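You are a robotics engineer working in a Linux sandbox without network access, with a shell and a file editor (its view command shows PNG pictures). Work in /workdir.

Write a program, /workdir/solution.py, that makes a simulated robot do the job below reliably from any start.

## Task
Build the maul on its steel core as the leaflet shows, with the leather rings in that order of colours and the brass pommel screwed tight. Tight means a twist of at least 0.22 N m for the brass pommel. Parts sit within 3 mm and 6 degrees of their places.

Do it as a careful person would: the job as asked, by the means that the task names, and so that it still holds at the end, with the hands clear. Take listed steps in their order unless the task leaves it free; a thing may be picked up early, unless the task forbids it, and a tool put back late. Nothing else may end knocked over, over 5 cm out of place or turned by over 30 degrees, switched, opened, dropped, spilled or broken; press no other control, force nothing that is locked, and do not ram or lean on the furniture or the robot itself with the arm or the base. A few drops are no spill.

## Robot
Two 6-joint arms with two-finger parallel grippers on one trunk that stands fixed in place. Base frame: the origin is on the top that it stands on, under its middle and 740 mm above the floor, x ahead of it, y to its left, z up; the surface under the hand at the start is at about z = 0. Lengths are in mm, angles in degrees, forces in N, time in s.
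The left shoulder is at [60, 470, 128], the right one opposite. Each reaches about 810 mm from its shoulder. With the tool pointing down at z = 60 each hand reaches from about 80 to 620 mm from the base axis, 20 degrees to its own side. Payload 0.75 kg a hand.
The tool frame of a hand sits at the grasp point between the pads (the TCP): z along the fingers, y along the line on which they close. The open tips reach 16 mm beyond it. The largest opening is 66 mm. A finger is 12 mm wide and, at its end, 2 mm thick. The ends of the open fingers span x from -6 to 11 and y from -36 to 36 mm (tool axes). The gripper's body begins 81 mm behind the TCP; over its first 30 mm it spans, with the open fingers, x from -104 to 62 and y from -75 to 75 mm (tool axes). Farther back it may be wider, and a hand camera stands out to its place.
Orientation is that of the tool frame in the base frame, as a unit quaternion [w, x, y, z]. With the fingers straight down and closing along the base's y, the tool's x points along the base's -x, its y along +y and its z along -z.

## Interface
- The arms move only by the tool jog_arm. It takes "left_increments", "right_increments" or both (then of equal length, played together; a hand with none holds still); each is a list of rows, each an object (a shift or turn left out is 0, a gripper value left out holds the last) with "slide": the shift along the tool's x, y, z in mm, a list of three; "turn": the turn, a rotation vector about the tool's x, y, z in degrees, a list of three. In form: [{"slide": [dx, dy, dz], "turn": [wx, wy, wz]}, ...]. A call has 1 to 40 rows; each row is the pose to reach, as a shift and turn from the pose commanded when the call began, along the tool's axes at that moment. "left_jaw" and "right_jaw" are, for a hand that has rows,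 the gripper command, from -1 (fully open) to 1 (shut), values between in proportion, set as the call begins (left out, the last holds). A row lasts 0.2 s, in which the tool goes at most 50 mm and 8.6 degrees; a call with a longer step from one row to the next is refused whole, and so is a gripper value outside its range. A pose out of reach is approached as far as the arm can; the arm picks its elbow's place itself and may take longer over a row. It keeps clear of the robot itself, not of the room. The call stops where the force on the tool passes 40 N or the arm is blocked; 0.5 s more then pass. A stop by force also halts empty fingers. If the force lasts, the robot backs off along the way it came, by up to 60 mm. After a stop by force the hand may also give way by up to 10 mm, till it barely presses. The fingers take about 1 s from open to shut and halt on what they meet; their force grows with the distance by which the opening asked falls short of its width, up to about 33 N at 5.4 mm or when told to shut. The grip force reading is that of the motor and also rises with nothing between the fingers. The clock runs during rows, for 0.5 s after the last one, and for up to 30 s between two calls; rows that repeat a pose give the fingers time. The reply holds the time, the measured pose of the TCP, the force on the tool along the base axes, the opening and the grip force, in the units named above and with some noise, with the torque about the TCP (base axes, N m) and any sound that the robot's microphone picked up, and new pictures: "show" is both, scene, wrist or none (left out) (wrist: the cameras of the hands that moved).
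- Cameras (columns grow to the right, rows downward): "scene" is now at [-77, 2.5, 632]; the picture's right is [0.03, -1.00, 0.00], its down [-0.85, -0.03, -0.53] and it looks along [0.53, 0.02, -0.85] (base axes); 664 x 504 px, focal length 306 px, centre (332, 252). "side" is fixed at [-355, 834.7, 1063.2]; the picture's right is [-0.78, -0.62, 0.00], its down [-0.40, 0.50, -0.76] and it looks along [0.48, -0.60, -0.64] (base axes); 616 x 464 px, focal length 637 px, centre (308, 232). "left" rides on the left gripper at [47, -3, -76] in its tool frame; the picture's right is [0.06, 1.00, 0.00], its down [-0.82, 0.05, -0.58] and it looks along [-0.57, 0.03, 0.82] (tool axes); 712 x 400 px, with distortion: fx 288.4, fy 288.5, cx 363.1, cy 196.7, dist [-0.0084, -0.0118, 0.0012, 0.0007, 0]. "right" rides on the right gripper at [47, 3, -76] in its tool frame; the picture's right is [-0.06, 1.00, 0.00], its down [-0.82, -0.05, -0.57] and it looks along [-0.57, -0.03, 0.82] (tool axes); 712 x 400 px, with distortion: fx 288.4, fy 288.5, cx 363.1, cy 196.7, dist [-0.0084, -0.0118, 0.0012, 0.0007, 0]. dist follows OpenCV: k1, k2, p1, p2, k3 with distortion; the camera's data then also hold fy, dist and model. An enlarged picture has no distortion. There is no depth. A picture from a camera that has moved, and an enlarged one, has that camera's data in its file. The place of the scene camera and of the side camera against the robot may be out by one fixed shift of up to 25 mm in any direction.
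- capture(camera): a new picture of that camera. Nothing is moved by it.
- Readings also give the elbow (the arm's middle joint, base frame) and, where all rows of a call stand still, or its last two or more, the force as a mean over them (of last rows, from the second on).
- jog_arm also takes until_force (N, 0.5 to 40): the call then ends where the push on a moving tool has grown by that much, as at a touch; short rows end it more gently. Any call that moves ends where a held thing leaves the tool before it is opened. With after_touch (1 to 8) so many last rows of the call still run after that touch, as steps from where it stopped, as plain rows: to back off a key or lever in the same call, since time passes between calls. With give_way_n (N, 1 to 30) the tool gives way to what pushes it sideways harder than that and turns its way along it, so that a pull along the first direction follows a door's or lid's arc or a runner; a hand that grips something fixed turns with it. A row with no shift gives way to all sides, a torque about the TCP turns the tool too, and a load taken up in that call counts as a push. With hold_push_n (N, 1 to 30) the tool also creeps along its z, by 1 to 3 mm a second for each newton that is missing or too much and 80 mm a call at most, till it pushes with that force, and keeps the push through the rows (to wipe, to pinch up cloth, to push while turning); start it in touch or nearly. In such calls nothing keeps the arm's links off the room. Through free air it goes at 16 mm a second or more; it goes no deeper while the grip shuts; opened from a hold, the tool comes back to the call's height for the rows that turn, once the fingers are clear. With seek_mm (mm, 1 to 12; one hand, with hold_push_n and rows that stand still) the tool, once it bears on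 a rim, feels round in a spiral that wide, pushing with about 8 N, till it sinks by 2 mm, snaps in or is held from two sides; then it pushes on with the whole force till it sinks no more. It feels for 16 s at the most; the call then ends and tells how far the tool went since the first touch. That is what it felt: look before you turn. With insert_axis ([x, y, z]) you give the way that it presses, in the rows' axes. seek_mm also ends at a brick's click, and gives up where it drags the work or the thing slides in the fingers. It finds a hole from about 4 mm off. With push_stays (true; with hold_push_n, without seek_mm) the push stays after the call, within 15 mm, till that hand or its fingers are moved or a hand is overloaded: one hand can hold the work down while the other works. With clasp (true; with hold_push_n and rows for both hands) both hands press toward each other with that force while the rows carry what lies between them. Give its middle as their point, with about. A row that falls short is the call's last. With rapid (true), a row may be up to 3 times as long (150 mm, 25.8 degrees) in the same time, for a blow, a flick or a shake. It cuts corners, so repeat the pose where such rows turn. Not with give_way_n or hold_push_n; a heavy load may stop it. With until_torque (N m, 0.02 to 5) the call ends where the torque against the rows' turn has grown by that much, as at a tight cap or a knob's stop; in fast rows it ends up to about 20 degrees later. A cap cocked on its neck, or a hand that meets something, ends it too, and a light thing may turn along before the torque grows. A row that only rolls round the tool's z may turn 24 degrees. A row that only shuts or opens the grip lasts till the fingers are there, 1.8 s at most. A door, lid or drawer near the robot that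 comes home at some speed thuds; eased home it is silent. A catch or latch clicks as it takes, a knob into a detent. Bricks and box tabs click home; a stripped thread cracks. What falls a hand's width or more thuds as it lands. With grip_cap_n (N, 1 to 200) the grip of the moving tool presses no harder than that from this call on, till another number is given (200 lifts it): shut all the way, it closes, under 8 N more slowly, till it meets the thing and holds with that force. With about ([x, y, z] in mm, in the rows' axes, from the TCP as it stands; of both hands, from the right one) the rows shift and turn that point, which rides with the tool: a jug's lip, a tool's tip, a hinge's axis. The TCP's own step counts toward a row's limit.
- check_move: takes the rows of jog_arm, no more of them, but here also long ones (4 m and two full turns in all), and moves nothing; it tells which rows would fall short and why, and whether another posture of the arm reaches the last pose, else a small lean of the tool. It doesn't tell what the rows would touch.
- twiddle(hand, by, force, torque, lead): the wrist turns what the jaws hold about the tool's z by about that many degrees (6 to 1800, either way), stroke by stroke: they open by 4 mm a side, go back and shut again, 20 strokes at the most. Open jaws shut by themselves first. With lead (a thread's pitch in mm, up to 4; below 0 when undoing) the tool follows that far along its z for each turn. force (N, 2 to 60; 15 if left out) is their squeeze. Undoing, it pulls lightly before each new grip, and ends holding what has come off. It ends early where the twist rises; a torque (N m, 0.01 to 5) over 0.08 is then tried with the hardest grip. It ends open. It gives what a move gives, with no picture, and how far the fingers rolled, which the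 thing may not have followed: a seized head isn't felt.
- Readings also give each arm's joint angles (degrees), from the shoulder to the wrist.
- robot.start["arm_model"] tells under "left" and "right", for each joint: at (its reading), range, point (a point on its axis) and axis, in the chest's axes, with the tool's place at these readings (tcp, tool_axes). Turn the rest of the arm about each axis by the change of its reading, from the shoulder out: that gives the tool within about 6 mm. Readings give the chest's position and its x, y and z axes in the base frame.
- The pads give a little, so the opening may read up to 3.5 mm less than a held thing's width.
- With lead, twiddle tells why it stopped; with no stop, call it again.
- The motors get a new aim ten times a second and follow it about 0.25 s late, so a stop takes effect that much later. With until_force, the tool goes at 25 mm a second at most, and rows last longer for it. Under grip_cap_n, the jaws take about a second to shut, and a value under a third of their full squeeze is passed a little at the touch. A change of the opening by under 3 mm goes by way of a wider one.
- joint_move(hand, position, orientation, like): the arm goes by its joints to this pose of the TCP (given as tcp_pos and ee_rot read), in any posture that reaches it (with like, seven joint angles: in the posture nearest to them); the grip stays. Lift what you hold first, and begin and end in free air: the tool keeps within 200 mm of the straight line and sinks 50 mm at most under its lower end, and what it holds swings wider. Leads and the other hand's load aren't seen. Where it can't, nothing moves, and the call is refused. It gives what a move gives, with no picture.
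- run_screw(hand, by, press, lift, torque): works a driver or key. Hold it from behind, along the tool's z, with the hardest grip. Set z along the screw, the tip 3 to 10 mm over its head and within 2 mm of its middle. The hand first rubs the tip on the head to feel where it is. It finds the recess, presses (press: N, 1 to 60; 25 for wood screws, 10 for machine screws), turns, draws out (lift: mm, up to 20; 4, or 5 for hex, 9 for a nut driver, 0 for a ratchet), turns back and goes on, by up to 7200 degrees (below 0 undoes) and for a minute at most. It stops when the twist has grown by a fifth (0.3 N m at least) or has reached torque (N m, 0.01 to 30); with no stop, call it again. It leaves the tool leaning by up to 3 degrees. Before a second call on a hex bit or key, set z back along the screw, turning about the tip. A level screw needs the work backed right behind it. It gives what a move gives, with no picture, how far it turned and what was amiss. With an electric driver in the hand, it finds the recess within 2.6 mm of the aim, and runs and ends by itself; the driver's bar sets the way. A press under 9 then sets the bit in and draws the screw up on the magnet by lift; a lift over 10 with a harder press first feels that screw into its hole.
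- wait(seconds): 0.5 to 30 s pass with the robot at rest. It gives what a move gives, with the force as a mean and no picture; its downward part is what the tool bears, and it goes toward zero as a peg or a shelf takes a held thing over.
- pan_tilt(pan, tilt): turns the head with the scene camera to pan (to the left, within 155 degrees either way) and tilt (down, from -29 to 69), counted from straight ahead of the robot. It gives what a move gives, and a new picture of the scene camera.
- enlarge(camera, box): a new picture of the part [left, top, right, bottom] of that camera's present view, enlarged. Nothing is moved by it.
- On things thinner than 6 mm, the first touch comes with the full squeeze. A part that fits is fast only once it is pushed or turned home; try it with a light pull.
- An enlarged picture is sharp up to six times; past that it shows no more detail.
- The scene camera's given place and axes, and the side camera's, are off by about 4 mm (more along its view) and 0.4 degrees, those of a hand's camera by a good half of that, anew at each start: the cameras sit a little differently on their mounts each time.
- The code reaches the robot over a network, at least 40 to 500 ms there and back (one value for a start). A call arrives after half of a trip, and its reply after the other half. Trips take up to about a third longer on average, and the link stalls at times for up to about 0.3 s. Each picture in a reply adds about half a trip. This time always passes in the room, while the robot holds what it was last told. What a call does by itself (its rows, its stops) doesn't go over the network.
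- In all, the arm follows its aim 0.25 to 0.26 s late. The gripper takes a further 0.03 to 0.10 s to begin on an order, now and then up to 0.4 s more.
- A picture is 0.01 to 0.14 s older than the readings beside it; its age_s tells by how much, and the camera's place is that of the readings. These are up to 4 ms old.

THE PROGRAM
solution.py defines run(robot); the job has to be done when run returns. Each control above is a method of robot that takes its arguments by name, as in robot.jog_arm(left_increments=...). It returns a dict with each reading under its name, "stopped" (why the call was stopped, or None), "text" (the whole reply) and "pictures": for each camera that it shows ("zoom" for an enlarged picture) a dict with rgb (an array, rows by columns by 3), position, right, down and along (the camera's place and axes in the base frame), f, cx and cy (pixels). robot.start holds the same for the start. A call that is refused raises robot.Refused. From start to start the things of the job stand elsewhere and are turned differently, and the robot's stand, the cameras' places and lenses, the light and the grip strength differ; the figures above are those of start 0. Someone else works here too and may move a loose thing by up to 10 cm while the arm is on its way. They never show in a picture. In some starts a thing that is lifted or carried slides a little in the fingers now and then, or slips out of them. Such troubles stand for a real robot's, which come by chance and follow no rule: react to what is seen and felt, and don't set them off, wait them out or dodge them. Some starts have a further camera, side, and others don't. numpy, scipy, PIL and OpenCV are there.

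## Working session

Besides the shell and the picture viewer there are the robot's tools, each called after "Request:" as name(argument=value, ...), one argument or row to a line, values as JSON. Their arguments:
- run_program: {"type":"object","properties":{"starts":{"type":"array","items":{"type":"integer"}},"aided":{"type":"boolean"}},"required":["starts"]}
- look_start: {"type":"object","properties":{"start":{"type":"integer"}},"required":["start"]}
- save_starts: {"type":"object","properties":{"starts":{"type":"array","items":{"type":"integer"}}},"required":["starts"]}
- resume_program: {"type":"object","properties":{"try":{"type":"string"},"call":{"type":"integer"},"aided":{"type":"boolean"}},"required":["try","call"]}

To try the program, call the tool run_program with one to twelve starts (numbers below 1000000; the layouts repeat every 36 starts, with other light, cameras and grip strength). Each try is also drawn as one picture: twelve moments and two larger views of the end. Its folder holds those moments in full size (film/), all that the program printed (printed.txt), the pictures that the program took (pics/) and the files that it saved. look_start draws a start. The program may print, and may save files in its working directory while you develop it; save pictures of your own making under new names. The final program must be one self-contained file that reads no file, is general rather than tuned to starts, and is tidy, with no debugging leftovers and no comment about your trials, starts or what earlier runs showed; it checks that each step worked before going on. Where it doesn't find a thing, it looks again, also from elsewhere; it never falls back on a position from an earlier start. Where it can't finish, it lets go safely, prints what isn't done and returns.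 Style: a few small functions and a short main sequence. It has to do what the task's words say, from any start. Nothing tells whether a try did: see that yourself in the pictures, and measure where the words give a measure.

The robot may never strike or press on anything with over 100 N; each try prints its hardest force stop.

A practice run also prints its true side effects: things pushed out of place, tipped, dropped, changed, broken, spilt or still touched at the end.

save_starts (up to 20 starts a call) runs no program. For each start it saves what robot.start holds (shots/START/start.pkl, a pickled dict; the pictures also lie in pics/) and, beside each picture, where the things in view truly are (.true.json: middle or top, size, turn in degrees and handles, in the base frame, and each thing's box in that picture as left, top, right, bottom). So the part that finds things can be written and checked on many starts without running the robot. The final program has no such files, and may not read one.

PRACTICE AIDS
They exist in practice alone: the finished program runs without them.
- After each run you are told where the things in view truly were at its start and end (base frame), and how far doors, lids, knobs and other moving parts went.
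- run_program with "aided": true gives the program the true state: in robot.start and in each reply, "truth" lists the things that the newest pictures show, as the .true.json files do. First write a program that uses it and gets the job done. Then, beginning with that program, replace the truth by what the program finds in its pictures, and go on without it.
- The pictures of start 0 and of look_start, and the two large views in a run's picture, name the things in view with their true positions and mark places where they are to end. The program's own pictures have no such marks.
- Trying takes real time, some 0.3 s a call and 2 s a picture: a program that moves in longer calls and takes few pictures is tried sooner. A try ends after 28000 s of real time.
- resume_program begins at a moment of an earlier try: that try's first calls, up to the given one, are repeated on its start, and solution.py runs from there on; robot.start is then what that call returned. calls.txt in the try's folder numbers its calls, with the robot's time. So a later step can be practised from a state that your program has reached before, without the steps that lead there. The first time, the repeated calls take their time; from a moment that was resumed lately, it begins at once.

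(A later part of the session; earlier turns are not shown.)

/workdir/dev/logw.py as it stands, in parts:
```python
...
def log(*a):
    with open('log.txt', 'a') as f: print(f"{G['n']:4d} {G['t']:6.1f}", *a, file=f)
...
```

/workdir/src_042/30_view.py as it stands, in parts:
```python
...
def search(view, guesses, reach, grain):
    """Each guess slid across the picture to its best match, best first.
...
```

Request:
run_program(
  starts=[21,24,27,28,109,111,114,118,121,124,130,133],
  aided=true,
)

```text
start 21: the program ran to its end; ended at 1106 s after 616 calls; force stops 0; side effects: none; picture: runs/049_start21/film.png
truly, at the start (base frame, mm): maul head middle [379.0, 318.0, 26.0], turned 4.0 degrees; brass guard middle [433.0, -136.0, 14.0], turned 34.0 degrees; leather grip ring middle [234.0, -78.0, 21.0], turned 6.0 degrees; leather grip ring middle [171.0, -129.0, 9.0], turned 43.0 degrees; leather grip ring middle [444.0, -3.0, 16.0], turned -99.0 degrees; leather grip ring middle [191.0, 210.0, 16.0], turned -112.0 degrees; leather grip ring middle [192.0, -231.0, 16.0], turned -33.0 degrees; leather grip ring middle [254.0, 146.0, 21.0], turned 139.0 degrees; ferrule middle [262.0, -155.0, 17.0], turned 136.0 degrees; brass pommel middle [366.0, -319.0, 23.0], turned 46.0 degrees; maul core middle [310.0, -45.0, 122.0], turned -90.0 degrees; maul kit board middle [310.0, -45.0, 12.0], turned -90.0 degrees; leaflet middle [578.0, 301.0, 133.0], turned -90.0 degrees; polishing cloth middle [331.0, -549.0, 15.0], its own corners [[406.0, -544.0, 1.0], [331.0, -500.0, 8.0], [192.0, -494.0, 1.0], [358.0, -623.0, 1.0]], 32% lying open
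truly, at the end (base frame, mm): maul head middle [310.0, -44.0, 59.0], turned -51.0 degrees; brass guard middle [310.0, -44.0, 101.0], turned 58.0 degrees; leather grip ring middle [311.0, -45.0, 201.0], turned 7.0 degrees; leather grip ring middle [310.0, -45.0, 133.0], turned -45.0 degrees; leather grip ring middle [311.0, -45.0, 150.0], turned -138.0 degrees; leather grip ring middle [311.0, -45.0, 167.0], turned 6.0 degrees; leather grip ring middle [311.0, -45.0, 184.0], turned -172.0 degrees; leather grip ring middle [310.0, -44.0, 116.0], turned 129.0 degrees; ferrule middle [310.0, -45.0, 215.0], turned 30.0 degrees; brass pommel middle [310.0, -45.0, 231.0], turned -116.0 degrees; polishing cloth middle [305.0, 433.0, 15.0], its own corners [[346.0, 379.0, 1.0], [384.0, 504.0, 1.0], [378.0, 505.0, 1.0], [205.0, 461.0, 1.0]], 36% lying open; polishing cloth middle [331.0, -549.0, 15.0], its own corners [[406.0, -544.0, 1.0], [331.0, -500.0, 8.0], [192.0, -494.0, 1.0], [358.0, -623.0, 1.0]], 32% lying open; maul core middle [310.0, -45.0, 122.0], turned -92.0 degrees; leaflet middle [578.0, 301.0, 133.0], turned -90.0 degrees; maul kit board middle [310.0, -45.0, 12.0], turned -90.0 degrees
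The maul is built.

start 24: the program ran to its end; ended at 1303 s after 632 calls; force stops 0; side effects: none; picture: runs/049_start24/film.png
truly, at the start (base frame, mm): maul head middle [325.0, 126.0, 47.0], turned 6.0 degrees; brass guard middle [179.0, 66.0, 13.0], turned -38.0 degrees; leather grip ring middle [213.0, -173.0, 21.0], turned -146.0 degrees; leather grip ring middle [444.0, 61.0, 16.0], turned -85.0 degrees; leather grip ring middle [273.0, -270.0, 16.0], turned 0.0 degrees; leather grip ring middle [205.0, 256.0, 21.0], turned 12.0 degrees; leather grip ring middle [312.0, -135.0, 21.0], turned 79.0 degrees; leather grip ring middle [299.0, 195.0, 21.0], turned 115.0 degrees; ferrule middle [196.0, -69.0, 15.0], turned -104.0 degrees; brass pommel middle [398.0, -123.0, 23.0], turned -155.0 degrees; maul core middle [310.0, 55.0, 122.0], turned -90.0 degrees; maul kit board middle [310.0, 55.0, 12.0], turned -90.0 degrees; polishing cloth middle [331.0, -449.0, 15.0], its own corners [[405.0, -444.0, 1.0], [331.0, -400.0, 8.0], [192.0, -394.0, 1.0], [358.0, -523.0, 1.0]], 32% lying open
truly, at the end (base frame, mm): maul head middle [310.0, 55.0, 59.0], turned 119.0 degrees; brass guard middle [310.0, 55.0, 101.0], turned 119.0 degrees; leather grip ring middle [310.0, 55.0, 116.0], turned -135.0 degrees; leather grip ring middle [310.0, 55.0, 133.0], turned -124.0 degrees; leather grip ring middle [310.0, 55.0, 150.0], turned 151.0 degrees; leather grip ring middle [310.0, 55.0, 167.0], turned -135.0 degrees; leather grip ring middle [310.0, 55.0, 184.0], turned 83.0 degrees; leather grip ring middle [310.0, 55.0, 201.0], turned -107.0 degrees; ferrule middle [310.0, 55.0, 215.0], turned 168.0 degrees; brass pommel middle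 [310.0, 55.0, 231.0], turned 178.0 degrees; polishing cloth middle [305.0, 533.0, 15.0], its own corners [[346.0, 479.0, 1.0], [384.0, 604.0, 1.0], [378.0, 605.0, 1.0], [206.0, 561.0, 1.0]], 36% lying open; polishing cloth middle [331.0, -449.0, 15.0], its own corners [[405.0, -444.0, 1.0], [331.0, -400.0, 8.0], [192.0, -394.0, 1.0], [358.0, -523.0, 1.0]], 32% lying open; maul core middle [310.0, 55.0, 122.0], turned -92.0 degrees; leaflet middle [588.0, 379.0, 133.0], turned -88.0 degrees; maul kit board middle [310.0, 55.0, 12.0], turned -90.0 degrees
Setback: the fingers did not take the ferrule squarely.
The maul is built.

start 27: the program ran to its end; ended at 1317 s after 631 calls; force stops 0; side effects: none; picture: runs/049_start27/film.png
truly, at the start (base frame, mm): maul head middle [133.0, 185.0, 26.0], turned 86.0 degrees; brass guard middle [300.0, -146.0, 19.0], turned 67.0 degrees; leather grip ring middle [286.0, 13.0, 21.0], turned 172.0 degrees; leather grip ring middle [175.0, -92.0, 9.0], turned 129.0 degrees; leather grip ring middle [445.0, -104.0, 9.0], turned 153.0 degrees; leather grip ring middle [325.0, 127.0, 21.0], turned 37.0 degrees; leather grip ring middle [452.0, -32.0, 9.0], turned -133.0 degrees; leather grip ring middle [415.0, 225.0, 21.0], turned -55.0 degrees; ferrule middle [271.0, 177.0, 17.0], turned -177.0 degrees; brass pommel middle [251.0, -281.0, 23.0], turned -146.0 degrees; maul core middle [310.0, -45.0, 122.0], turned -90.0 degrees; maul kit board middle [310.0, -45.0, 12.0], turned -90.0 degrees; leaflet middle [561.0, 274.0, 133.0], turned -93.0 degrees; polishing cloth middle [305.0, 433.0, 15.0], its own corners [[346.0, 379.0, 1.0], [384.0, 504.0, 1.0], [378.0, 505.0, 1.0], [206.0, 461.0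, 1.0]], 36% lying open
truly, at the end (base frame, mm): maul head middle [310.0, -45.0, 59.0], turned -165.0 degrees; brass guard middle [310.0, -45.0, 101.0], turned -44.0 degrees; leather grip ring middle [310.0, -45.0, 116.0], turned -177.0 degrees; leather grip ring middle [310.0, -45.0, 133.0], turned 166.0 degrees; leather grip ring middle [310.0, -45.0, 150.0], turned 179.0 degrees; leather grip ring middle [310.0, -45.0, 167.0], turned 31.0 degrees; leather grip ring middle [310.0, -45.0, 184.0], turned -116.0 degrees; leather grip ring middle [310.0, -45.0, 201.0], turned 155.0 degrees; ferrule middle [310.0, -45.0, 215.0], turned -33.0 degrees; brass pommel middle [310.0, -45.0, 231.0], turned 48.0 degrees; polishing cloth middle [305.0, 433.0, 15.0], its own corners [[346.0, 379.0, 1.0], [384.0, 504.0, 1.0], [378.0, 505.0, 1.0], [206.0, 461.0, 1.0]], 36% lying open; polishing cloth middle [331.0, -549.0, 15.0], its own corners [[405.0, -544.0, 1.0], [331.0, -500.0, 8.0], [192.0, -494.0, 1.0], [358.0, -623.0, 1.0]], 32% lying open; leaflet middle [561.0, 274.0, 133.0], turned -93.0 degrees; maul core middle [310.0, -45.0, 122.0], turned -92.0 degrees; maul kit board middle [310.0, -45.0, 12.0], turned -90.0 degrees
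The maul is built.

start 28: the program ran to its end; ended at 1191 s after 750 calls; force stops 0; side effects: none; picture: runs/049_start28/film.png
truly, at the start (base frame, mm): maul head middle [438.0, 209.0, 47.0], turned 149.0 degrees; brass guard middle [214.0, 62.0, 7.0], turned 134.0 degrees; leather grip ring middle [218.0, -154.0, 9.0], turned 58.0 degrees; leather grip ring middle [233.0, 248.0, 9.0], turned 164.0 degrees; leather grip ring middle [487.0, 44.0, 9.0], turned 9.0 degrees; leather grip ring middle [323.0, -53.0, 21.0], turned 12.0 degrees; leather grip ring middle [491.0, -146.0, 9.0], turned -114.0 degrees; leather grip ring middle [315.0, 331.0, 9.0], turned 48.0 degrees; ferrule middle [474.0, 111.0, 15.0], turned 116.0 degrees; brass pommel middle [231.0, -231.0, 11.0], turned 10.0 degrees; maul core middle [360.0, 5.0, 122.0], turned -90.0 degrees; maul kit board middle [360.0, 5.0, 12.0], turned -90.0 degrees; leaflet middle [612.0, 318.0, 133.0], turned -88.0 degrees; polishing cloth middle [354.0, 483.0, 15.0], its own corners [[396.0, 429.0, 1.0], [434.0, 554.0, 1.0], [428.0, 555.0, 1.0], [255.0, 512.0, 1.0]], 36% lying open
truly, at the end (base frame, mm): maul head middle [358.0, 5.0, 59.0], turned 101.0 degrees; brass guard middle [359.0, 5.0, 101.0], turned 138.0 degrees; leather grip ring middle [358.0, 5.0, 201.0], turned 71.0 degrees; leather grip ring middle [359.0, 5.0, 133.0], turned -87.0 degrees; leather grip ring middle [359.0, 5.0, 150.0], turned -33.0 degrees; leather grip ring middle [358.0, 5.0, 167.0], turned -16.0 degrees; leather grip ring middle [358.0, 5.0, 184.0], turned -108.0 degrees; leather grip ring middle [359.0, 5.0, 116.0], turned -117.0 degrees; ferrule middle [359.0, 5.0, 215.0], turned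 135.0 degrees; brass pommel middle [359.0, 5.0, 231.0], turned -153.0 degrees; polishing cloth middle [354.0, 483.0, 15.0], its own corners [[396.0, 429.0, 1.0], [434.0, 554.0, 1.0], [428.0, 555.0, 1.0], [255.0, 512.0, 1.0]], 36% lying open; polishing cloth middle [381.0, -499.0, 15.0], its own corners [[456.0, -494.0, 1.0], [381.0, -450.0, 8.0], [242.0, -444.0, 1.0], [408.0, -573.0, 1.0]], 32% lying open; leaflet middle [612.0, 318.0, 133.0], turned -88.0 degrees; maul core middle [359.0, 5.0, 122.0], turned -92.0 degrees; maul kit board middle [359.0, 5.0, 12.0], turned -90.0 degrees
Setback: the leather ring is not where it was.
Setback: the ferrule slipped out of the fingers.
Setback: the fingers did not take the brass pommel squarely.
Setback: the fingers did not take the brass pommel squarely.
The maul is built.

start 109: the program ran to its end; ended at 1000 s after 590 calls; force stops 0; side effects: none; picture: runs/049_start109/film.png
truly, at the start (base frame, mm): maul head middle [401.0, -159.0, 47.0], turned 165.0 degrees; brass guard middle [223.0, -285.0, 19.0], turned -56.0 degrees; leather grip ring middle [191.0, 123.0, 16.0], turned -131.0 degrees; leather grip ring middle [289.0, 17.0, 21.0], turned -158.0 degrees; leather grip ring middle [282.0, -133.0, 21.0], turned -52.0 degrees; leather grip ring middle [183.0, -115.0, 9.0], turned 26.0 degrees; leather grip ring middle [352.0, -331.0, 21.0], turned 91.0 degrees; leather grip ring middle [407.0, 12.0, 21.0], turned -69.0 degrees; ferrule middle [185.0, 276.0, 5.0], turned -51.0 degrees; brass pommel middle [318.0, -226.0, 23.0], turned 16.0 degrees; maul core middle [310.0, -45.0, 122.0], turned -90.0 degrees; maul kit board middle [310.0, -45.0, 12.0], turned -90.0 degrees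; polishing cloth middle [331.0, -549.0, 15.0], its own corners [[406.0, -544.0, 1.0], [331.0, -500.0, 8.0], [192.0, -494.0, 1.0], [358.0, -623.0, 1.0]], 32% lying open; leaflet middle [569.0, 325.0, 133.0], turned -94.0 degrees; polishing cloth middle [305.0, 433.0, 15.0], its own corners [[346.0, 379.0, 1.0], [384.0, 504.0, 1.0], [378.0, 505.0, 1.0], [205.0, 461.0, 1.0]], 36% lying open
truly, at the end (base frame, mm): maul head middle [310.0, -45.0, 59.0], turned 78.0 degrees; brass guard middle [310.0, -45.0, 101.0], turned 171.0 degrees; leather grip ring middle [310.0, -45.0, 116.0], turned -69.0 degrees; leather grip ring middle [310.0, -45.0, 133.0], turned -140.0 degrees; leather grip ring middle [310.0, -45.0, 150.0], turned -45.0 degrees; leather grip ring middle [310.0, -45.0, 167.0], turned 81.0 degrees; leather grip ring middle [310.0, -45.0, 184.0], turned -27.0 degrees; leather grip ring middle [309.0, -45.0, 201.0], turned -74.0 degrees; ferrule middle [309.0, -45.0, 215.0], turned 148.0 degrees; brass pommel middle [310.0, -45.0, 231.0], turned -152.0 degrees; polishing cloth middle [305.0, 433.0, 15.0], its own corners [[346.0, 379.0, 1.0], [384.0, 504.0, 1.0], [378.0, 505.0, 1.0], [205.0, 461.0, 1.0]], 36% lying open; polishing cloth middle [331.0, -549.0, 15.0], its own corners [[406.0, -544.0, 1.0], [331.0, -500.0, 8.0], [192.0, -494.0, 1.0], [358.0, -623.0, 1.0]], 32% lying open; leaflet middle [569.0, 325.0, 133.0], turned -94.0 degrees; maul core middle [310.0, -45.0, 122.0], turned -92.0 degrees; maul kit board middle [310.0, -45.0, 12.0], turned -90.0 degrees
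Setback: the leather ring is not where it was.
The maul is built.

start 111: the program ran to its end; ended at 1072 s after 579 calls; force stops 0; side effects: none; picture: runs/049_start111/film.png
truly, at the start (base frame, mm): maul head middle [345.0, 162.0, 47.0], turned 45.0 degrees; brass guard middle [254.0, -188.0, 19.0], turned 121.0 degrees; leather grip ring middle [228.0, -259.0, 9.0], turned -119.0 degrees; leather grip ring middle [492.0, 27.0, 9.0], turned -17.0 degrees; leather grip ring middle [281.0, -29.0, 21.0], turned 68.0 degrees; leather grip ring middle [428.0, 97.0, 21.0], turned -132.0 degrees; leather grip ring middle [507.0, -119.0, 9.0], turned 115.0 degrees; leather grip ring middle [298.0, 89.0, 21.0], turned 147.0 degrees; ferrule middle [283.0, 253.0, 17.0], turned -126.0 degrees; brass pommel middle [215.0, -59.0, 11.0], turned 8.0 degrees; maul core middle [360.0, 5.0, 122.0], turned -90.0 degrees; maul kit board middle [360.0, 5.0, 12.0], turned -90.0 degrees; leaflet middle [612.0, 287.0, 133.0], turned -92.0 degrees; polishing cloth middle [355.0, 483.0, 15.0], its own corners [[396.0, 429.0, 1.0], [434.0, 554.0, 1.0], [428.0, 555.0, 1.0], [256.0, 511.0, 1.0]], 36% lying open; polishing cloth middle [381.0, -499.0, 15.0], its own corners [[455.0, -494.0, 1.0], [381.0, -450.0, 8.0], [242.0, -444.0, 1.0], [408.0, -573.0, 1.0]], 32% lying open
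truly, at the end (base frame, mm): maul head middle [360.0, 5.0, 59.0], turned 171.0 degrees; brass guard middle [360.0, 5.0, 101.0], turned -32.0 degrees; leather grip ring middle [361.0, 5.0, 116.0], turned 105.0 degrees; leather grip ring middle [360.0, 5.0, 133.0], turned -66.0 degrees; leather grip ring middle [360.0, 5.0, 150.0], turned 56.0 degrees; leather grip ring middle [360.0, 5.0, 167.0], turned -119.0 degrees; leather grip ring middle [360.0, 5.0, 184.0], turned 132.0 degrees; leather grip ring middle [360.0, 5.0, 201.0], turned 166.0 degrees; ferrule middle [360.0, 5.0, 215.0], turned 60.0 degrees; brass pommel middle [360.0, 5.0, 231.0], turned -39.0 degrees; polishing cloth middle [355.0, 483.0, 15.0], its own corners [[396.0, 429.0, 1.0], [434.0, 554.0, 1.0], [428.0, 555.0, 1.0], [256.0, 511.0, 1.0]], 36% lying open; polishing cloth middle [381.0, -499.0, 15.0], its own corners [[455.0, -494.0, 1.0], [381.0, -450.0, 8.0], [242.0, -444.0, 1.0], [408.0, -573.0, 1.0]], 32% lying open; leaflet middle [612.0, 287.0, 133.0], turned -92.0 degrees; maul core middle [360.0, 5.0, 122.0], turned -92.0 degrees; maul kit board middle [360.0, 5.0, 12.0], turned -90.0 degrees
The maul is built.

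start 114: the program ran to its end; ended at 1167 s after 635 calls; force stops 0; side effects: none; picture: runs/049_start114/film.png
truly, at the start (base frame, mm): maul head middle [388.0, 138.0, 47.0], turned 125.0 degrees; brass guard middle [157.0, -208.0, 7.0], turned -151.0 degrees; leather grip ring middle [310.0, -130.0, 21.0], turned -143.0 degrees; leather grip ring middle [226.0, -43.0, 21.0], turned 154.0 degrees; leather grip ring middle [451.0, -135.0, 9.0], turned -25.0 degrees; leather grip ring middle [440.0, -37.0, 9.0], turned 95.0 degrees; leather grip ring middle [175.0, -127.0, 9.0], turned 131.0 degrees; leather grip ring middle [418.0, 30.0, 21.0], turned -37.0 degrees; ferrule middle [163.0, 231.0, 5.0], turned 172.0 degrees; brass pommel middle [376.0, -190.0, 23.0], turned 132.0 degrees; maul core middle [310.0, -45.0, 122.0], turned -90.0 degrees; maul kit board middle [310.0, -45.0, 12.0], turned -90.0 degrees; leaflet middle [578.0, 319.0, 133.0], turned -88.0 degrees; polishing cloth middle [305.0, 433.0, 15.0], its own corners [[346.0, 379.0, 1.0], [384.0, 504.0, 1.0], [378.0, 505.0, 1.0], [205.0, 461.0, 1.0]], 36% lying open
truly, at the end (base frame, mm): maul head middle [310.0, -45.0, 59.0], turned 127.0 degrees; brass guard middle [310.0, -45.0, 101.0], turned -64.0 degrees; leather grip ring middle [310.0, -45.0, 116.0], turned 106.0 degrees; leather grip ring middle [310.0, -46.0, 133.0], turned 155.0 degrees; leather grip ring middle [310.0, -45.0, 150.0], turned -10.0 degrees; leather grip ring middle [310.0, -45.0, 167.0], turned 133.0 degrees; leather grip ring middle [310.0, -45.0, 184.0], turned 10.0 degrees; leather grip ring middle [310.0, -45.0, 201.0], turned -56.0 degrees; ferrule middle [310.0, -45.0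, 215.0], turned 28.0 degrees; brass pommel middle [310.0, -45.0, 231.0], turned 120.0 degrees; polishing cloth middle [305.0, 433.0, 15.0], its own corners [[346.0, 379.0, 1.0], [384.0, 504.0, 1.0], [378.0, 505.0, 1.0], [205.0, 461.0, 1.0]], 36% lying open; polishing cloth middle [331.0, -549.0, 15.0], its own corners [[406.0, -544.0, 1.0], [331.0, -500.0, 8.0], [192.0, -494.0, 1.0], [358.0, -623.0, 1.0]], 32% lying open; maul core middle [310.0, -45.0, 122.0], turned -92.0 degrees; leaflet middle [578.0, 319.0, 133.0], turned -88.0 degrees; maul kit board middle [310.0, -45.0, 12.0], turned -90.0 degrees
The maul is built.

start 118: the program ran to its end; ended at 1052 s after 582 calls; force stops 0; side effects: none; picture: runs/049_start118/film.png
truly, at the start (base frame, mm): maul head middle [269.0, 42.0, 47.0], turned 46.0 degrees; brass guard middle [266.0, -285.0, 19.0], turned 18.0 degrees; leather grip ring middle [224.0, -174.0, 9.0], turned -92.0 degrees; leather grip ring middle [481.0, 210.0, 15.0], turned 72.0 degrees; leather grip ring middle [324.0, -356.0, 15.0], turned -110.0 degrees; leather grip ring middle [302.0, 264.0, 16.0], turned 32.0 degrees; leather grip ring middle [490.0, -193.0, 9.0], turned 41.0 degrees; leather grip ring middle [290.0, -147.0, 21.0], turned -168.0 degrees; ferrule middle [214.0, 208.0, 5.0], turned -20.0 degrees; brass pommel middle [368.0, -237.0, 23.0], turned -117.0 degrees; polishing cloth middle [355.0, 433.0, 15.0], its own corners [[396.0, 379.0, 1.0], [434.0, 504.0, 1.0], [428.0, 505.0, 1.0], [256.0, 461.0, 1.0]], 36% lying open; maul core middle [360.0, -45.0, 122.0], turned -90.0 degrees; maul kit board middle [360.0, -45.0, 12.0], turned -90.0 degrees; leaflet middle [628.0, 254.0, 133.0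], turned -88.0 degrees; polishing cloth middle [381.0, -549.0, 15.0], its own corners [[455.0, -544.0, 1.0], [381.0, -500.0, 8.0], [242.0, -494.0, 1.0], [408.0, -623.0, 1.0]], 32% lying open
truly, at the end (base frame, mm): maul head middle [360.0, -45.0, 59.0], turned 52.0 degrees; brass guard middle [360.0, -45.0, 101.0], turned 170.0 degrees; leather grip ring middle [360.0, -45.0, 201.0], turned 121.0 degrees; leather grip ring middle [360.0, -45.0, 133.0], turned 13.0 degrees; leather grip ring middle [360.0, -45.0, 150.0], turned 49.0 degrees; leather grip ring middle [360.0, -45.0, 167.0], turned -128.0 degrees; leather grip ring middle [360.0, -45.0, 184.0], turned 86.0 degrees; leather grip ring middle [360.0, -45.0, 116.0], turned 86.0 degrees; ferrule middle [360.0, -45.0, 215.0], turned -141.0 degrees; brass pommel middle [360.0, -45.0, 231.0], turned 3.0 degrees; polishing cloth middle [355.0, 433.0, 15.0], its own corners [[396.0, 379.0, 1.0], [434.0, 504.0, 1.0], [428.0, 505.0, 1.0], [256.0, 461.0, 1.0]], 36% lying open; polishing cloth middle [381.0, -549.0, 15.0], its own corners [[455.0, -544.0, 1.0], [381.0, -500.0, 8.0], [242.0, -494.0, 1.0], [408.0, -623.0, 1.0]], 32% lying open; maul core middle [360.0, -45.0, 122.0], turned -92.0 degrees; leaflet middle [628.0, 254.0, 133.0], turned -88.0 degrees; maul kit board middle [360.0, -45.0, 12.0], turned -90.0 degrees
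The maul is built.

start 121: the program ran to its end; ended at 1155 s after 623 calls; force stops 0; side effects: none; picture: runs/049_start121/film.png
truly, at the start (base frame, mm): maul head middle [216.0, 226.0, 35.0], turned -87.0 degrees; brass guard middle [368.0, -281.0, 19.0], turned -70.0 degrees; leather grip ring middle [239.0, -252.0, 15.0], turned 13.0 degrees; leather grip ring middle [392.0, -142.0, 21.0], turned -62.0 degrees; leather grip ring middle [300.0, -242.0, 21.0], turned -168.0 degrees; leather grip ring middle [480.0, -5.0, 16.0], turned -162.0 degrees; leather grip ring middle [292.0, -67.0, 21.0], turned 38.0 degrees; leather grip ring middle [367.0, 224.0, 21.0], turned 17.0 degrees; ferrule middle [175.0, -57.0, 5.0], turned 155.0 degrees; brass pommel middle [495.0, -157.0, 11.0], turned -13.0 degrees; maul core middle [360.0, 5.0, 122.0], turned -90.0 degrees; maul kit board middle [360.0, 5.0, 12.0], turned -90.0 degrees; polishing cloth middle [381.0, -499.0, 15.0], its own corners [[456.0, -494.0, 1.0], [381.0, -450.0, 8.0], [242.0, -444.0, 1.0], [408.0, -573.0, 1.0]], 32% lying open
truly, at the end (base frame, mm): maul head middle [360.0, 5.0, 59.0], turned 69.0 degrees; brass guard middle [360.0, 5.0, 101.0], turned 104.0 degrees; leather grip ring middle [360.0, 5.0, 116.0], turned -124.0 degrees; leather grip ring middle [360.0, 5.0, 133.0], turned -76.0 degrees; leather grip ring middle [360.0, 5.0, 150.0], turned -4.0 degrees; leather grip ring middle [360.0, 6.0, 167.0], turned -139.0 degrees; leather grip ring middle [360.0, 6.0, 184.0], turned 13.0 degrees; leather grip ring middle [360.0, 5.0, 201.0], turned -165.0 degrees; ferrule middle [360.0, 5.0, 215.0], turned -165.0 degrees; brass pommel middle [360.0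, 5.0, 231.0], turned -38.0 degrees; polishing cloth middle [354.0, 483.0, 15.0], its own corners [[396.0, 429.0, 1.0], [434.0, 554.0, 1.0], [428.0, 555.0, 1.0], [255.0, 512.0, 1.0]], 36% lying open; polishing cloth middle [381.0, -499.0, 15.0], its own corners [[456.0, -494.0, 1.0], [381.0, -450.0, 8.0], [242.0, -444.0, 1.0], [408.0, -573.0, 1.0]], 32% lying open; leaflet middle [589.0, 379.0, 133.0], turned -89.0 degrees; maul core middle [360.0, 5.0, 122.0], turned -92.0 degrees; maul kit board middle [360.0, 5.0, 12.0], turned -90.0 degrees
The maul is built.

start 124: the program ran to its end; ended at 1187 s after 673 calls; force stops 0; side effects: none; picture: runs/049_start124/film.png
truly, at the start (base frame, mm): maul head middle [376.0, 307.0, 47.0], turned -179.0 degrees; brass guard middle [481.0, -33.0, 15.0], turned -137.0 degrees; leather grip ring middle [437.0, 64.0, 21.0], turned 46.0 degrees; leather grip ring middle [371.0, -23.0, 21.0], turned 27.0 degrees; leather grip ring middle [242.0, 182.0, 17.0], turned -111.0 degrees; leather grip ring middle [469.0, 140.0, 21.0], turned 172.0 degrees; leather grip ring middle [378.0, 112.0, 21.0], turned 51.0 degrees; leather grip ring middle [217.0, 283.0, 9.0], turned 175.0 degrees; ferrule middle [398.0, -89.0, 17.0], turned 45.0 degrees; brass pommel middle [461.0, -143.0, 23.0], turned -105.0 degrees; polishing cloth middle [381.0, -449.0, 15.0], its own corners [[455.0, -444.0, 1.0], [381.0, -400.0, 8.0], [242.0, -394.0, 1.0], [408.0, -523.0, 1.0]], 32% lying open; maul core middle [360.0, 55.0, 122.0], turned -90.0 degrees; maul kit board middle [360.0, 55.0, 12.0], turned -90.0 degrees
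truly, at the end (base frame, mm): maul head middle [360.0, 54.0, 59.0], turned -4.0 degrees; brass guard middle [360.0, 55.0, 101.0], turned -113.0 degrees; leather grip ring middle [360.0, 54.0, 116.0], turned 85.0 degrees; leather grip ring middle [360.0, 54.0, 133.0], turned 13.0 degrees; leather grip ring middle [360.0, 54.0, 150.0], turned -23.0 degrees; leather grip ring middle [360.0, 54.0, 167.0], turned 160.0 degrees; leather grip ring middle [360.0, 54.0, 184.0], turned 117.0 degrees; leather grip ring middle [360.0, 54.0, 201.0], turned -63.0 degrees; ferrule middle [360.0, 54.0, 215.0], turned 85.0 degrees; brass pommel middle [360.0, 55.0, 231.0], turned 174.0 degrees; polishing cloth middle [355.0, 533.0, 15.0], its own corners [[396.0, 479.0, 1.0], [434.0, 604.0, 1.0], [428.0, 605.0, 1.0], [256.0, 561.0, 1.0]], 36% lying open; polishing cloth middle [381.0, -449.0, 15.0], its own corners [[455.0, -444.0, 1.0], [381.0, -400.0, 8.0], [242.0, -394.0, 1.0], [408.0, -523.0, 1.0]], 32% lying open; maul core middle [360.0, 55.0, 122.0], turned -92.0 degrees; leaflet middle [621.0, 425.0, 133.0], turned -91.0 degrees; maul kit board middle [360.0, 55.0, 12.0], turned -90.0 degrees
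The maul is built.

start 130: the program ran to its end; ended at 1183 s after 587 calls; force stops 0; side effects: none; picture: runs/049_start130/film.png
truly, at the start (base frame, mm): maul head middle [451.0, 359.0, 26.0], turned -180.0 degrees; brass guard middle [230.0, -194.0, 13.0], turned 53.0 degrees; leather grip ring middle [452.0, 27.0, 21.0], turned 133.0 degrees; leather grip ring middle [493.0, 126.0, 9.0], turned -159.0 degrees; leather grip ring middle [288.0, -323.0, 9.0], turned -146.0 degrees; leather grip ring middle [240.0, 266.0, 16.0], turned -90.0 degrees; leather grip ring middle [482.0, -106.0, 15.0], turned -31.0 degrees; leather grip ring middle [231.0, 140.0, 9.0], turned 12.0 degrees; ferrule middle [404.0, 208.0, 17.0], turned 118.0 degrees; brass pommel middle [492.0, -203.0, 11.0], turned 121.0 degrees; maul core middle [360.0, 5.0, 122.0], turned -90.0 degrees; maul kit board middle [360.0, 5.0, 12.0], turned -90.0 degrees; leaflet middle [641.0, 311.0, 133.0], turned -89.0 degrees; polishing cloth middle [354.0, 483.0, 15.0], its own corners [[396.0, 429.0, 1.0], [434.0, 554.0, 1.0], [428.0, 555.0, 1.0], [255.0, 512.0, 1.0]], 36% lying open
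truly, at the end (base frame, mm): maul head middle [359.0, 5.0, 59.0], turned -160.0 degrees; brass guard middle [359.0, 5.0, 101.0], turned -111.0 degrees; leather grip ring middle [359.0, 5.0, 116.0], turned 155.0 degrees; leather grip ring middle [359.0, 5.0, 133.0], turned 144.0 degrees; leather grip ring middle [359.0, 5.0, 150.0], turned 24.0 degrees; leather grip ring middle [359.0, 5.0, 167.0], turned 29.0 degrees; leather grip ring middle [359.0, 5.0, 184.0], turned -1.0 degrees; leather grip ring middle [359.0, 5.0, 201.0], turned 132.0 degrees; ferrule middle [359.0, 5.0, 215.0], turned -40.0 degrees; brass pommel middle [359.0, 5.0, 231.0], turned 144.0 degrees; polishing cloth middle [354.0, 483.0, 15.0], its own corners [[396.0, 429.0, 1.0], [434.0, 554.0, 1.0], [428.0, 555.0, 1.0], [255.0, 512.0, 1.0]], 36% lying open; polishing cloth middle [381.0, -499.0, 15.0], its own corners [[456.0, -494.0, 1.0], [381.0, -450.0, 8.0], [242.0, -444.0, 1.0], [408.0, -573.0, 1.0]], 32% lying open; maul core middle [359.0, 5.0, 122.0], turned -92.0 degrees; leaflet middle [641.0, 311.0, 133.0], turned -89.0 degrees; maul kit board middle [359.0, 5.0, 12.0], turned -90.0 degrees
The maul is built.

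start 133: the program ran to its end; ended at 1324 s after 601 calls; force stops 0; side effects: none; picture: runs/049_start133/film.png
truly, at the start (base frame, mm): maul head middle [413.0, 225.0, 47.0], turned -13.0 degrees; brass guard middle [343.0, -236.0, 19.0], turned 55.0 degrees; leather grip ring middle [242.0, -164.0, 21.0], turned -52.0 degrees; leather grip ring middle [219.0, 132.0, 21.0], turned 61.0 degrees; leather grip ring middle [441.0, -86.0, 9.0], turned -139.0 degrees; leather grip ring middle [451.0, 146.0, 9.0], turned -8.0 degrees; leather grip ring middle [335.0, -99.0, 21.0], turned -164.0 degrees; leather grip ring middle [246.0, 284.0, 9.0], turned 146.0 degrees; ferrule middle [374.0, 99.0, 17.0], turned -155.0 degrees; brass pommel middle [429.0, -179.0, 19.0], turned 115.0 degrees; maul core middle [310.0, -45.0, 122.0], turned -90.0 degrees; maul kit board middle [310.0, -45.0, 12.0], turned -90.0 degrees; leaflet middle [586.0, 256.0, 133.0], turned -91.0 degrees; polishing cloth middle [305.0, 433.0, 15.0], its own corners [[346.0, 379.0, 1.0], [384.0, 504.0, 1.0], [378.0, 505.0, 1.0], [206.0, 461.0, 1.0]], 36% lying open
truly, at the end (base frame, mm): maul head middle [310.0, -44.0, 59.0], turned -156.0 degrees; brass guard middle [310.0, -45.0, 101.0], turned -79.0 degrees; leather grip ring middle [310.0, -45.0, 201.0], turned -161.0 degrees; leather grip ring middle [310.0, -45.0, 133.0], turned 39.0 degrees; leather grip ring middle [310.0, -45.0, 150.0], turned -100.0 degrees; leather grip ring middle [310.0, -45.0, 167.0], turned -68.0 degrees; leather grip ring middle [310.0, -45.0, 184.0], turned 125.0 degrees; leather grip ring middle [310.0, -44.0, 116.0], turned -25.0 degrees; ferrule middle [310.0, -45.0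, 215.0], turned 156.0 degrees; brass pommel middle [310.0, -45.0, 231.0], turned 115.0 degrees; polishing cloth middle [305.0, 433.0, 15.0], its own corners [[346.0, 379.0, 1.0], [384.0, 504.0, 1.0], [378.0, 505.0, 1.0], [206.0, 461.0, 1.0]], 36% lying open; polishing cloth middle [331.0, -549.0, 15.0], its own corners [[405.0, -544.0, 1.0], [331.0, -500.0, 8.0], [192.0, -494.0, 1.0], [358.0, -623.0, 1.0]], 32% lying open; maul core middle [310.0, -45.0, 122.0], turned -92.0 degrees; leaflet middle [586.0, 256.0, 133.0], turned -91.0 degrees; maul kit board middle [310.0, -45.0, 12.0], turned -90.0 degrees
Setback: the head is not where it was.
The maul is built.
```

```bash
cd /workdir; python3 - <<'EOF'
import re,glob,numpy as np,collections
M=collections.defaultdict(list)
for f in sorted(glob.glob('runs/049_start*/log.txt')):
    for l in open(f):
        m=re.search(r'core_axis \[(.*?)\] (\d+)',l)
        if m: M[int(m[2])].append(round(float(np.hypot(*map(float,m[1].split()))),1))
for k in sorted(M): print(k,sorted(M[k])[-6:])
EOF
grep -hE "STOP|TEXT|PIN|OFF|SETB|REFU|enter F" runs/049_start*/log.txt | cut -c13-110 | sed 's/[-0-9.]\+/N/g' | sort | uniq -c | sort -rn | head -20
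grep -A22 "===== 9" runs/049_start28/log.txt | grep -v core_axis | cut -c1-210 | head -70; grep "survey" runs/049_start28/log.txt | tail -3
```

```text
0 [0.2, 0.3, 0.3, 0.3, 0.5, 0.5]
1 [0.2, 0.2, 0.3, 0.3, 0.3, 0.6]
2 [0.2, 0.2, 0.3, 0.4, 0.4, 0.6]
3 [0.2, 0.2, 0.2, 0.3, 0.3, 0.6]
4 [0.2, 0.2, 0.3, 0.3, 0.3, 0.5]
5 [0.2, 0.2, 0.2, 0.3, 0.4, 0.6]
6 [0.2, 0.2, 0.2, 0.3, 0.4, 0.6]
7 [0.2, 0.2, 0.2, 0.3, 0.4, 0.6]
8 [0.2, 0.3, 0.3, 0.3, 0.4, 0.6]
9 [0.3, 0.3, 0.3, 0.4, 0.4, 0.7]
10 [0.2, 0.3, 0.3, 0.4, 0.4, 0.5]
     11    STOP stopped in row N (right hand): the torque grew by the amount asked; the commanded pose is 
     11    STOP stopped in row N (left hand): the torque grew by the amount asked; the commanded pose is n
      5   travel OFF left [N N N] N
      5    TEXT left hand out of reach, approached as far as the arm can: row N (row N: the arm would meet
      5    REFUSED it found no way there; nothing moved
      5    PIN
      4   travel OFF right [N N  N] N
      4   travel OFF left [N  N  N] N
      2   travel OFF right [  N   N  N] N
      2   travel OFF left [N  N N] N
      2   SETBACK in pick the leather ring is not where it was
      2   SETBACK in pick the fingers did not take the brass pommel squarely
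      1   travel OFF right [N N N] N
      1   travel OFF right [ N N  N] N
      1   travel OFF left [ N  N N] N
      1   travel OFF left [ N   N N] N
      1   enter False (N, N) [ N N N] [N  N  N]
      1   enter False (N, N) [ N N N] [ N  N  N]
      1   enter False (N, N) [ N N  N] [N N N]
      1   enter False (N, N) [ N  N N] [N  N N]
 475  703.2   plan_grasp ===== 9 brass pommel right [ 84.  15. 126. -56.  55. -55.] lean 75
 477  719.5      d166 sight_part<pick right brass pommel 0.62 exp [ 233.3 -162.5   17.5] off [ -8.8 -12.9  25. ] 4.1 true [ 231. -231.   11.] tilt 0 core tilt 0 0.4s
 477  719.5   learn_sag right [ 85.  13. 124. -52.  56. -62.] [-2.6  4.4 -1.4 -1.  -4.   0.5]
 480  723.6   settle right True [-0.3 -0.2 -0. ] 1.8
 481  723.6      d167 sight_part<pick right brass pommel 0.58 exp [ 233.3 -162.5   17.5] off [ 0.8  9.2 -0.2] 6.5 true [ 231. -231.   11.] tilt 0 core tilt 0 0.2s
 481  723.6   learn_sag right [ 85.  11. 127. -51.  57. -63.] [-2.4  4.  -0.6 -0.4 -2.8  0.4]
 486  730.5   settle right True [-0.2  1.   1.8] 0.9
 487  731.9   grip right 0 0.0 15.8
 488  733.3   grip right 54.2 54.0 0.0
 489  734.7   SETBACK in pick the fingers did not take the brass pommel squarely
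 490  739.3   stand_back ok
 495  739.3      d171 shows_stacked<<genexpr> scene brass pommel 0.30 exp [360.4   3.4 238.2] off [  5.8   0.8 -15.4] 0.0 true [ 231. -231.   11.] tilt 0 core tilt 0 0.2s
 496  739.3      d172 shows_stacked<<genexpr> left brass pommel 0.27 exp [360.4   3.4 238.2] off [  1.3 -15.8 -13.5] 0.3 true [ 231. -231.   11.] tilt 0 core tilt 0 0.2s
 497  739.3      d173 shows_stacked<<genexpr> right brass pommel 0.33 exp [360.4   3.4 238.2] off [  0.1   9.9 -10.8] 0.2 true [ 231. -231.   11.] tilt 0 core tilt 0 0.2s
 497  739.3   check_stack False 9 core tilt 0
 505  739.3   survey head 96 [360.4   3.4 231. ] 32 {9: ([233, -114, 17], 117, 0.5)}
 505  739.3   next_part ok
 505  739.3   plan_grasp ===== 9 brass pommel right [ 84.  18. 122. -61.  50. -51.] lean 75
 507  754.5      d174 sight_part<pick right brass pommel 0.57 exp [ 233.1 -113.6   17.5] off [-2.7 18.8  3.3] 5.5 true [ 231. -231.   11.] tilt 0 core tilt 0 0.3s
 507  754.5   learn_sag right [ 87.  11. 122. -53.  58. -59.] [-2.5  3.5  0.9  0.4 -0.7  0.2]
 510  758.7   settle right True [-0.7  1.1  0.8] 0.5
 511  758.7      d175 sight_part<pick right brass pommel 0.42 exp [ 233.1 -113.6   17.5] off [ 4.   9.3 -5.5] 4.6 true [ 231. -231.   11.] tilt 0 core tilt 0 0.2s
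 511  758.7      d176 sight_part<pick right brass pommel 0.28 exp [ 233.1 -113.6   17.5] off [ 2.7  9.2 -5.1] 9.1 true [ 231. -231.   11.] tilt 0 core tilt 0 0.2s
 511  758.7   learn_sag right [ 84.  12. 122. -51.  50. -63.] [-1.5  2.1  2.   0.7  1.3 -0.2]
 514  762.8   settle right True [-0.2 -0.  -0.2] 0.2
 515  764.1   grip right 0 0.0 14.9
 516  766.0   grip right 54.2 54.0 0.1
 517  767.5   SETBACK in pick the fingers did not take the brass pommel squarely
 518  772.1   stand_back ok
 523  772.1      d180 shows_stacked<<genexpr> scene brass pommel 0.33 exp [360.4   3.4 238.2] off [ 27.    2.2 -36.8] 0.2 true [ 231. -231.   11.] tilt 0 core tilt 0 0.2s
 524  772.1      d181 shows_stacked<<genexpr> left brass pommel 0.27 exp [360.4   3.4 238.2] off [ -0.   -9.  -11.2] 0.3 true [ 231. -231.   11.] tilt 0 core tilt 0 0.1s
 525  772.1      d182 shows_stacked<<genexpr> right brass pommel 0.32 exp [360.4   3.4 238.2] off [  0.8  13.8 -12.2] 0.3 true [ 231. -231.   11.] tilt 0 core tilt 0 0.2s
 525  772.1   check_stack False 9 core tilt 0
 534  772.1   survey head 96 [360.4   3.4 231. ] 32 {9: ([231, -232, 11], 0, 0.4)}
 534  772.1   next_part ok
 534  772.1   plan_grasp ===== 9 brass pommel right [  40.   19.  115.   22.   76. -151.] lean 35
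 536  788.1      d183 sight_part<pick right brass pommel 0.61 exp [ 230.7 -232.3   11.2] off [ 2.6 -2.5  1. ] 1.7 true [ 231. -231.   11.] tilt 0 core tilt 0 0.2s
 536  788.1   learn_sag right [  39.   15.  110.   21.   84. -149.] [-0.3  0.2 -0.6  1.4  0.8 -0.1]
 538  790.9   settle right True [ 0.6  0.5 -2.4] 0.4
 539  790.9      d184 sight_part<pick right brass pommel 0.50 exp [ 230.7 -232.3   11.2] off [ 0.2  0.2 -0.1] 1.7 true [ 231. -231.   11.] tilt 0 core tilt 0 0.3s
 539  790.9   learn_sag right [  39.   17.  113.   22.   80. -150.] [-0.3  0.2 -0.5  1.5  0.9 -0.3]
 544  797.2   settle right True [ 1.  -0.   0.9] 0.1
 545  798.4   grip right 0 36.2 19.8
 547  799.8      d185 sight_part<check_load right brass pommel 0.53 exp [ 244.1 -233.5   53.4] off [ 0.2 -0.4 -0.2] 6.9 true [ 245. -233.   53.] tilt 13 core tilt 0 0.2s
 547  799.8   check_load [11.4  1.  16.9] [-27.4  -2.7 -50.3]
 547  799.8   pick ok
 549  806.9   settle right True [-1.7 -1.8 -0.6] 1.9
 551  809.3      d186 find_tip<sight_over_core left tip 0.59 exp [360.4   3.4 231. ] off [-0.8  4.6 -0.1] 3.0  core tilt 0 0.6s
 551  809.3      d187 sight_over_core<g left brass pommel 0.62 exp [360.    6.1 268.9] off [1.6 0.3 0.3] 5.6 true [361.   5. 268.] tilt 5 core tilt 0 0.4s
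 553  815.5      d188 find_tip<sight_over_core left tip 0.59 exp [360.4   3.4 231. ] off [ 3.6 -3.4  0.1] 0.9  core tilt 0 0.5s
 553  815.5      d189 sight_over_core<g left brass pommel 0.65 exp [361.4   5.6 266.9] off [ 3.3 -4.2  0.5] 6.8 true [360.   6. 267.] tilt 5 core tilt 0 0.3s
 553  815.5   sight_over_core [11.6 -2.4 16.4] [-22.1   0.3 -52.9] now [363.2   3.1 267.7]
 557  821.8   settle right True [-0.   0.5  1.6] 2.1
 558  821.8      d190 find_tip<sight_over_core left tip 0.61 exp [360.4   3.4 231. ] off [ 2.8 -2.6 -0.1] 1.0  core tilt 0 0.6s
 558  821.8      d191 sight_over_core<g left brass pommel 0.58 exp [360.6   3.1 250. ] off [ 2.  -1.7  0.4] 0.1 true [358.   6. 251.] tilt 2 core tilt 0 0.2s
 560  827.8      d192 find_tip<sight_over_core left tip 0.59 exp [360.4   3.4 231. ] off [-0.7  5.2 -0.5] 2.9  core tilt 0 0.5s
 560  827.8      d193 sight_over_core<g left brass pommel 0.69 exp [359.3   4.1 252.2] off [-0.7  2.9 -0.4] 1.5 true [358.   6. 252.] tilt 2 core tilt 0 0.2s
 560  827.8   sight_over_core [11.9 -1.2 17.3] [-22.4   0.5 -52.8] now [359.6   4.6 250.8]
 475  703.2   survey head 96 [360.4   3.4 231. ] 28 {9: ([233, -162, 17], 117, 0.4)}
 505  739.3   survey head 96 [360.4   3.4 231. ] 32 {9: ([233, -114, 17], 117, 0.5)}
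 534  772.1   survey head 96 [360.4   3.4 231. ] 32 {9: ([231, -232, 11], 0, 0.4)}
```

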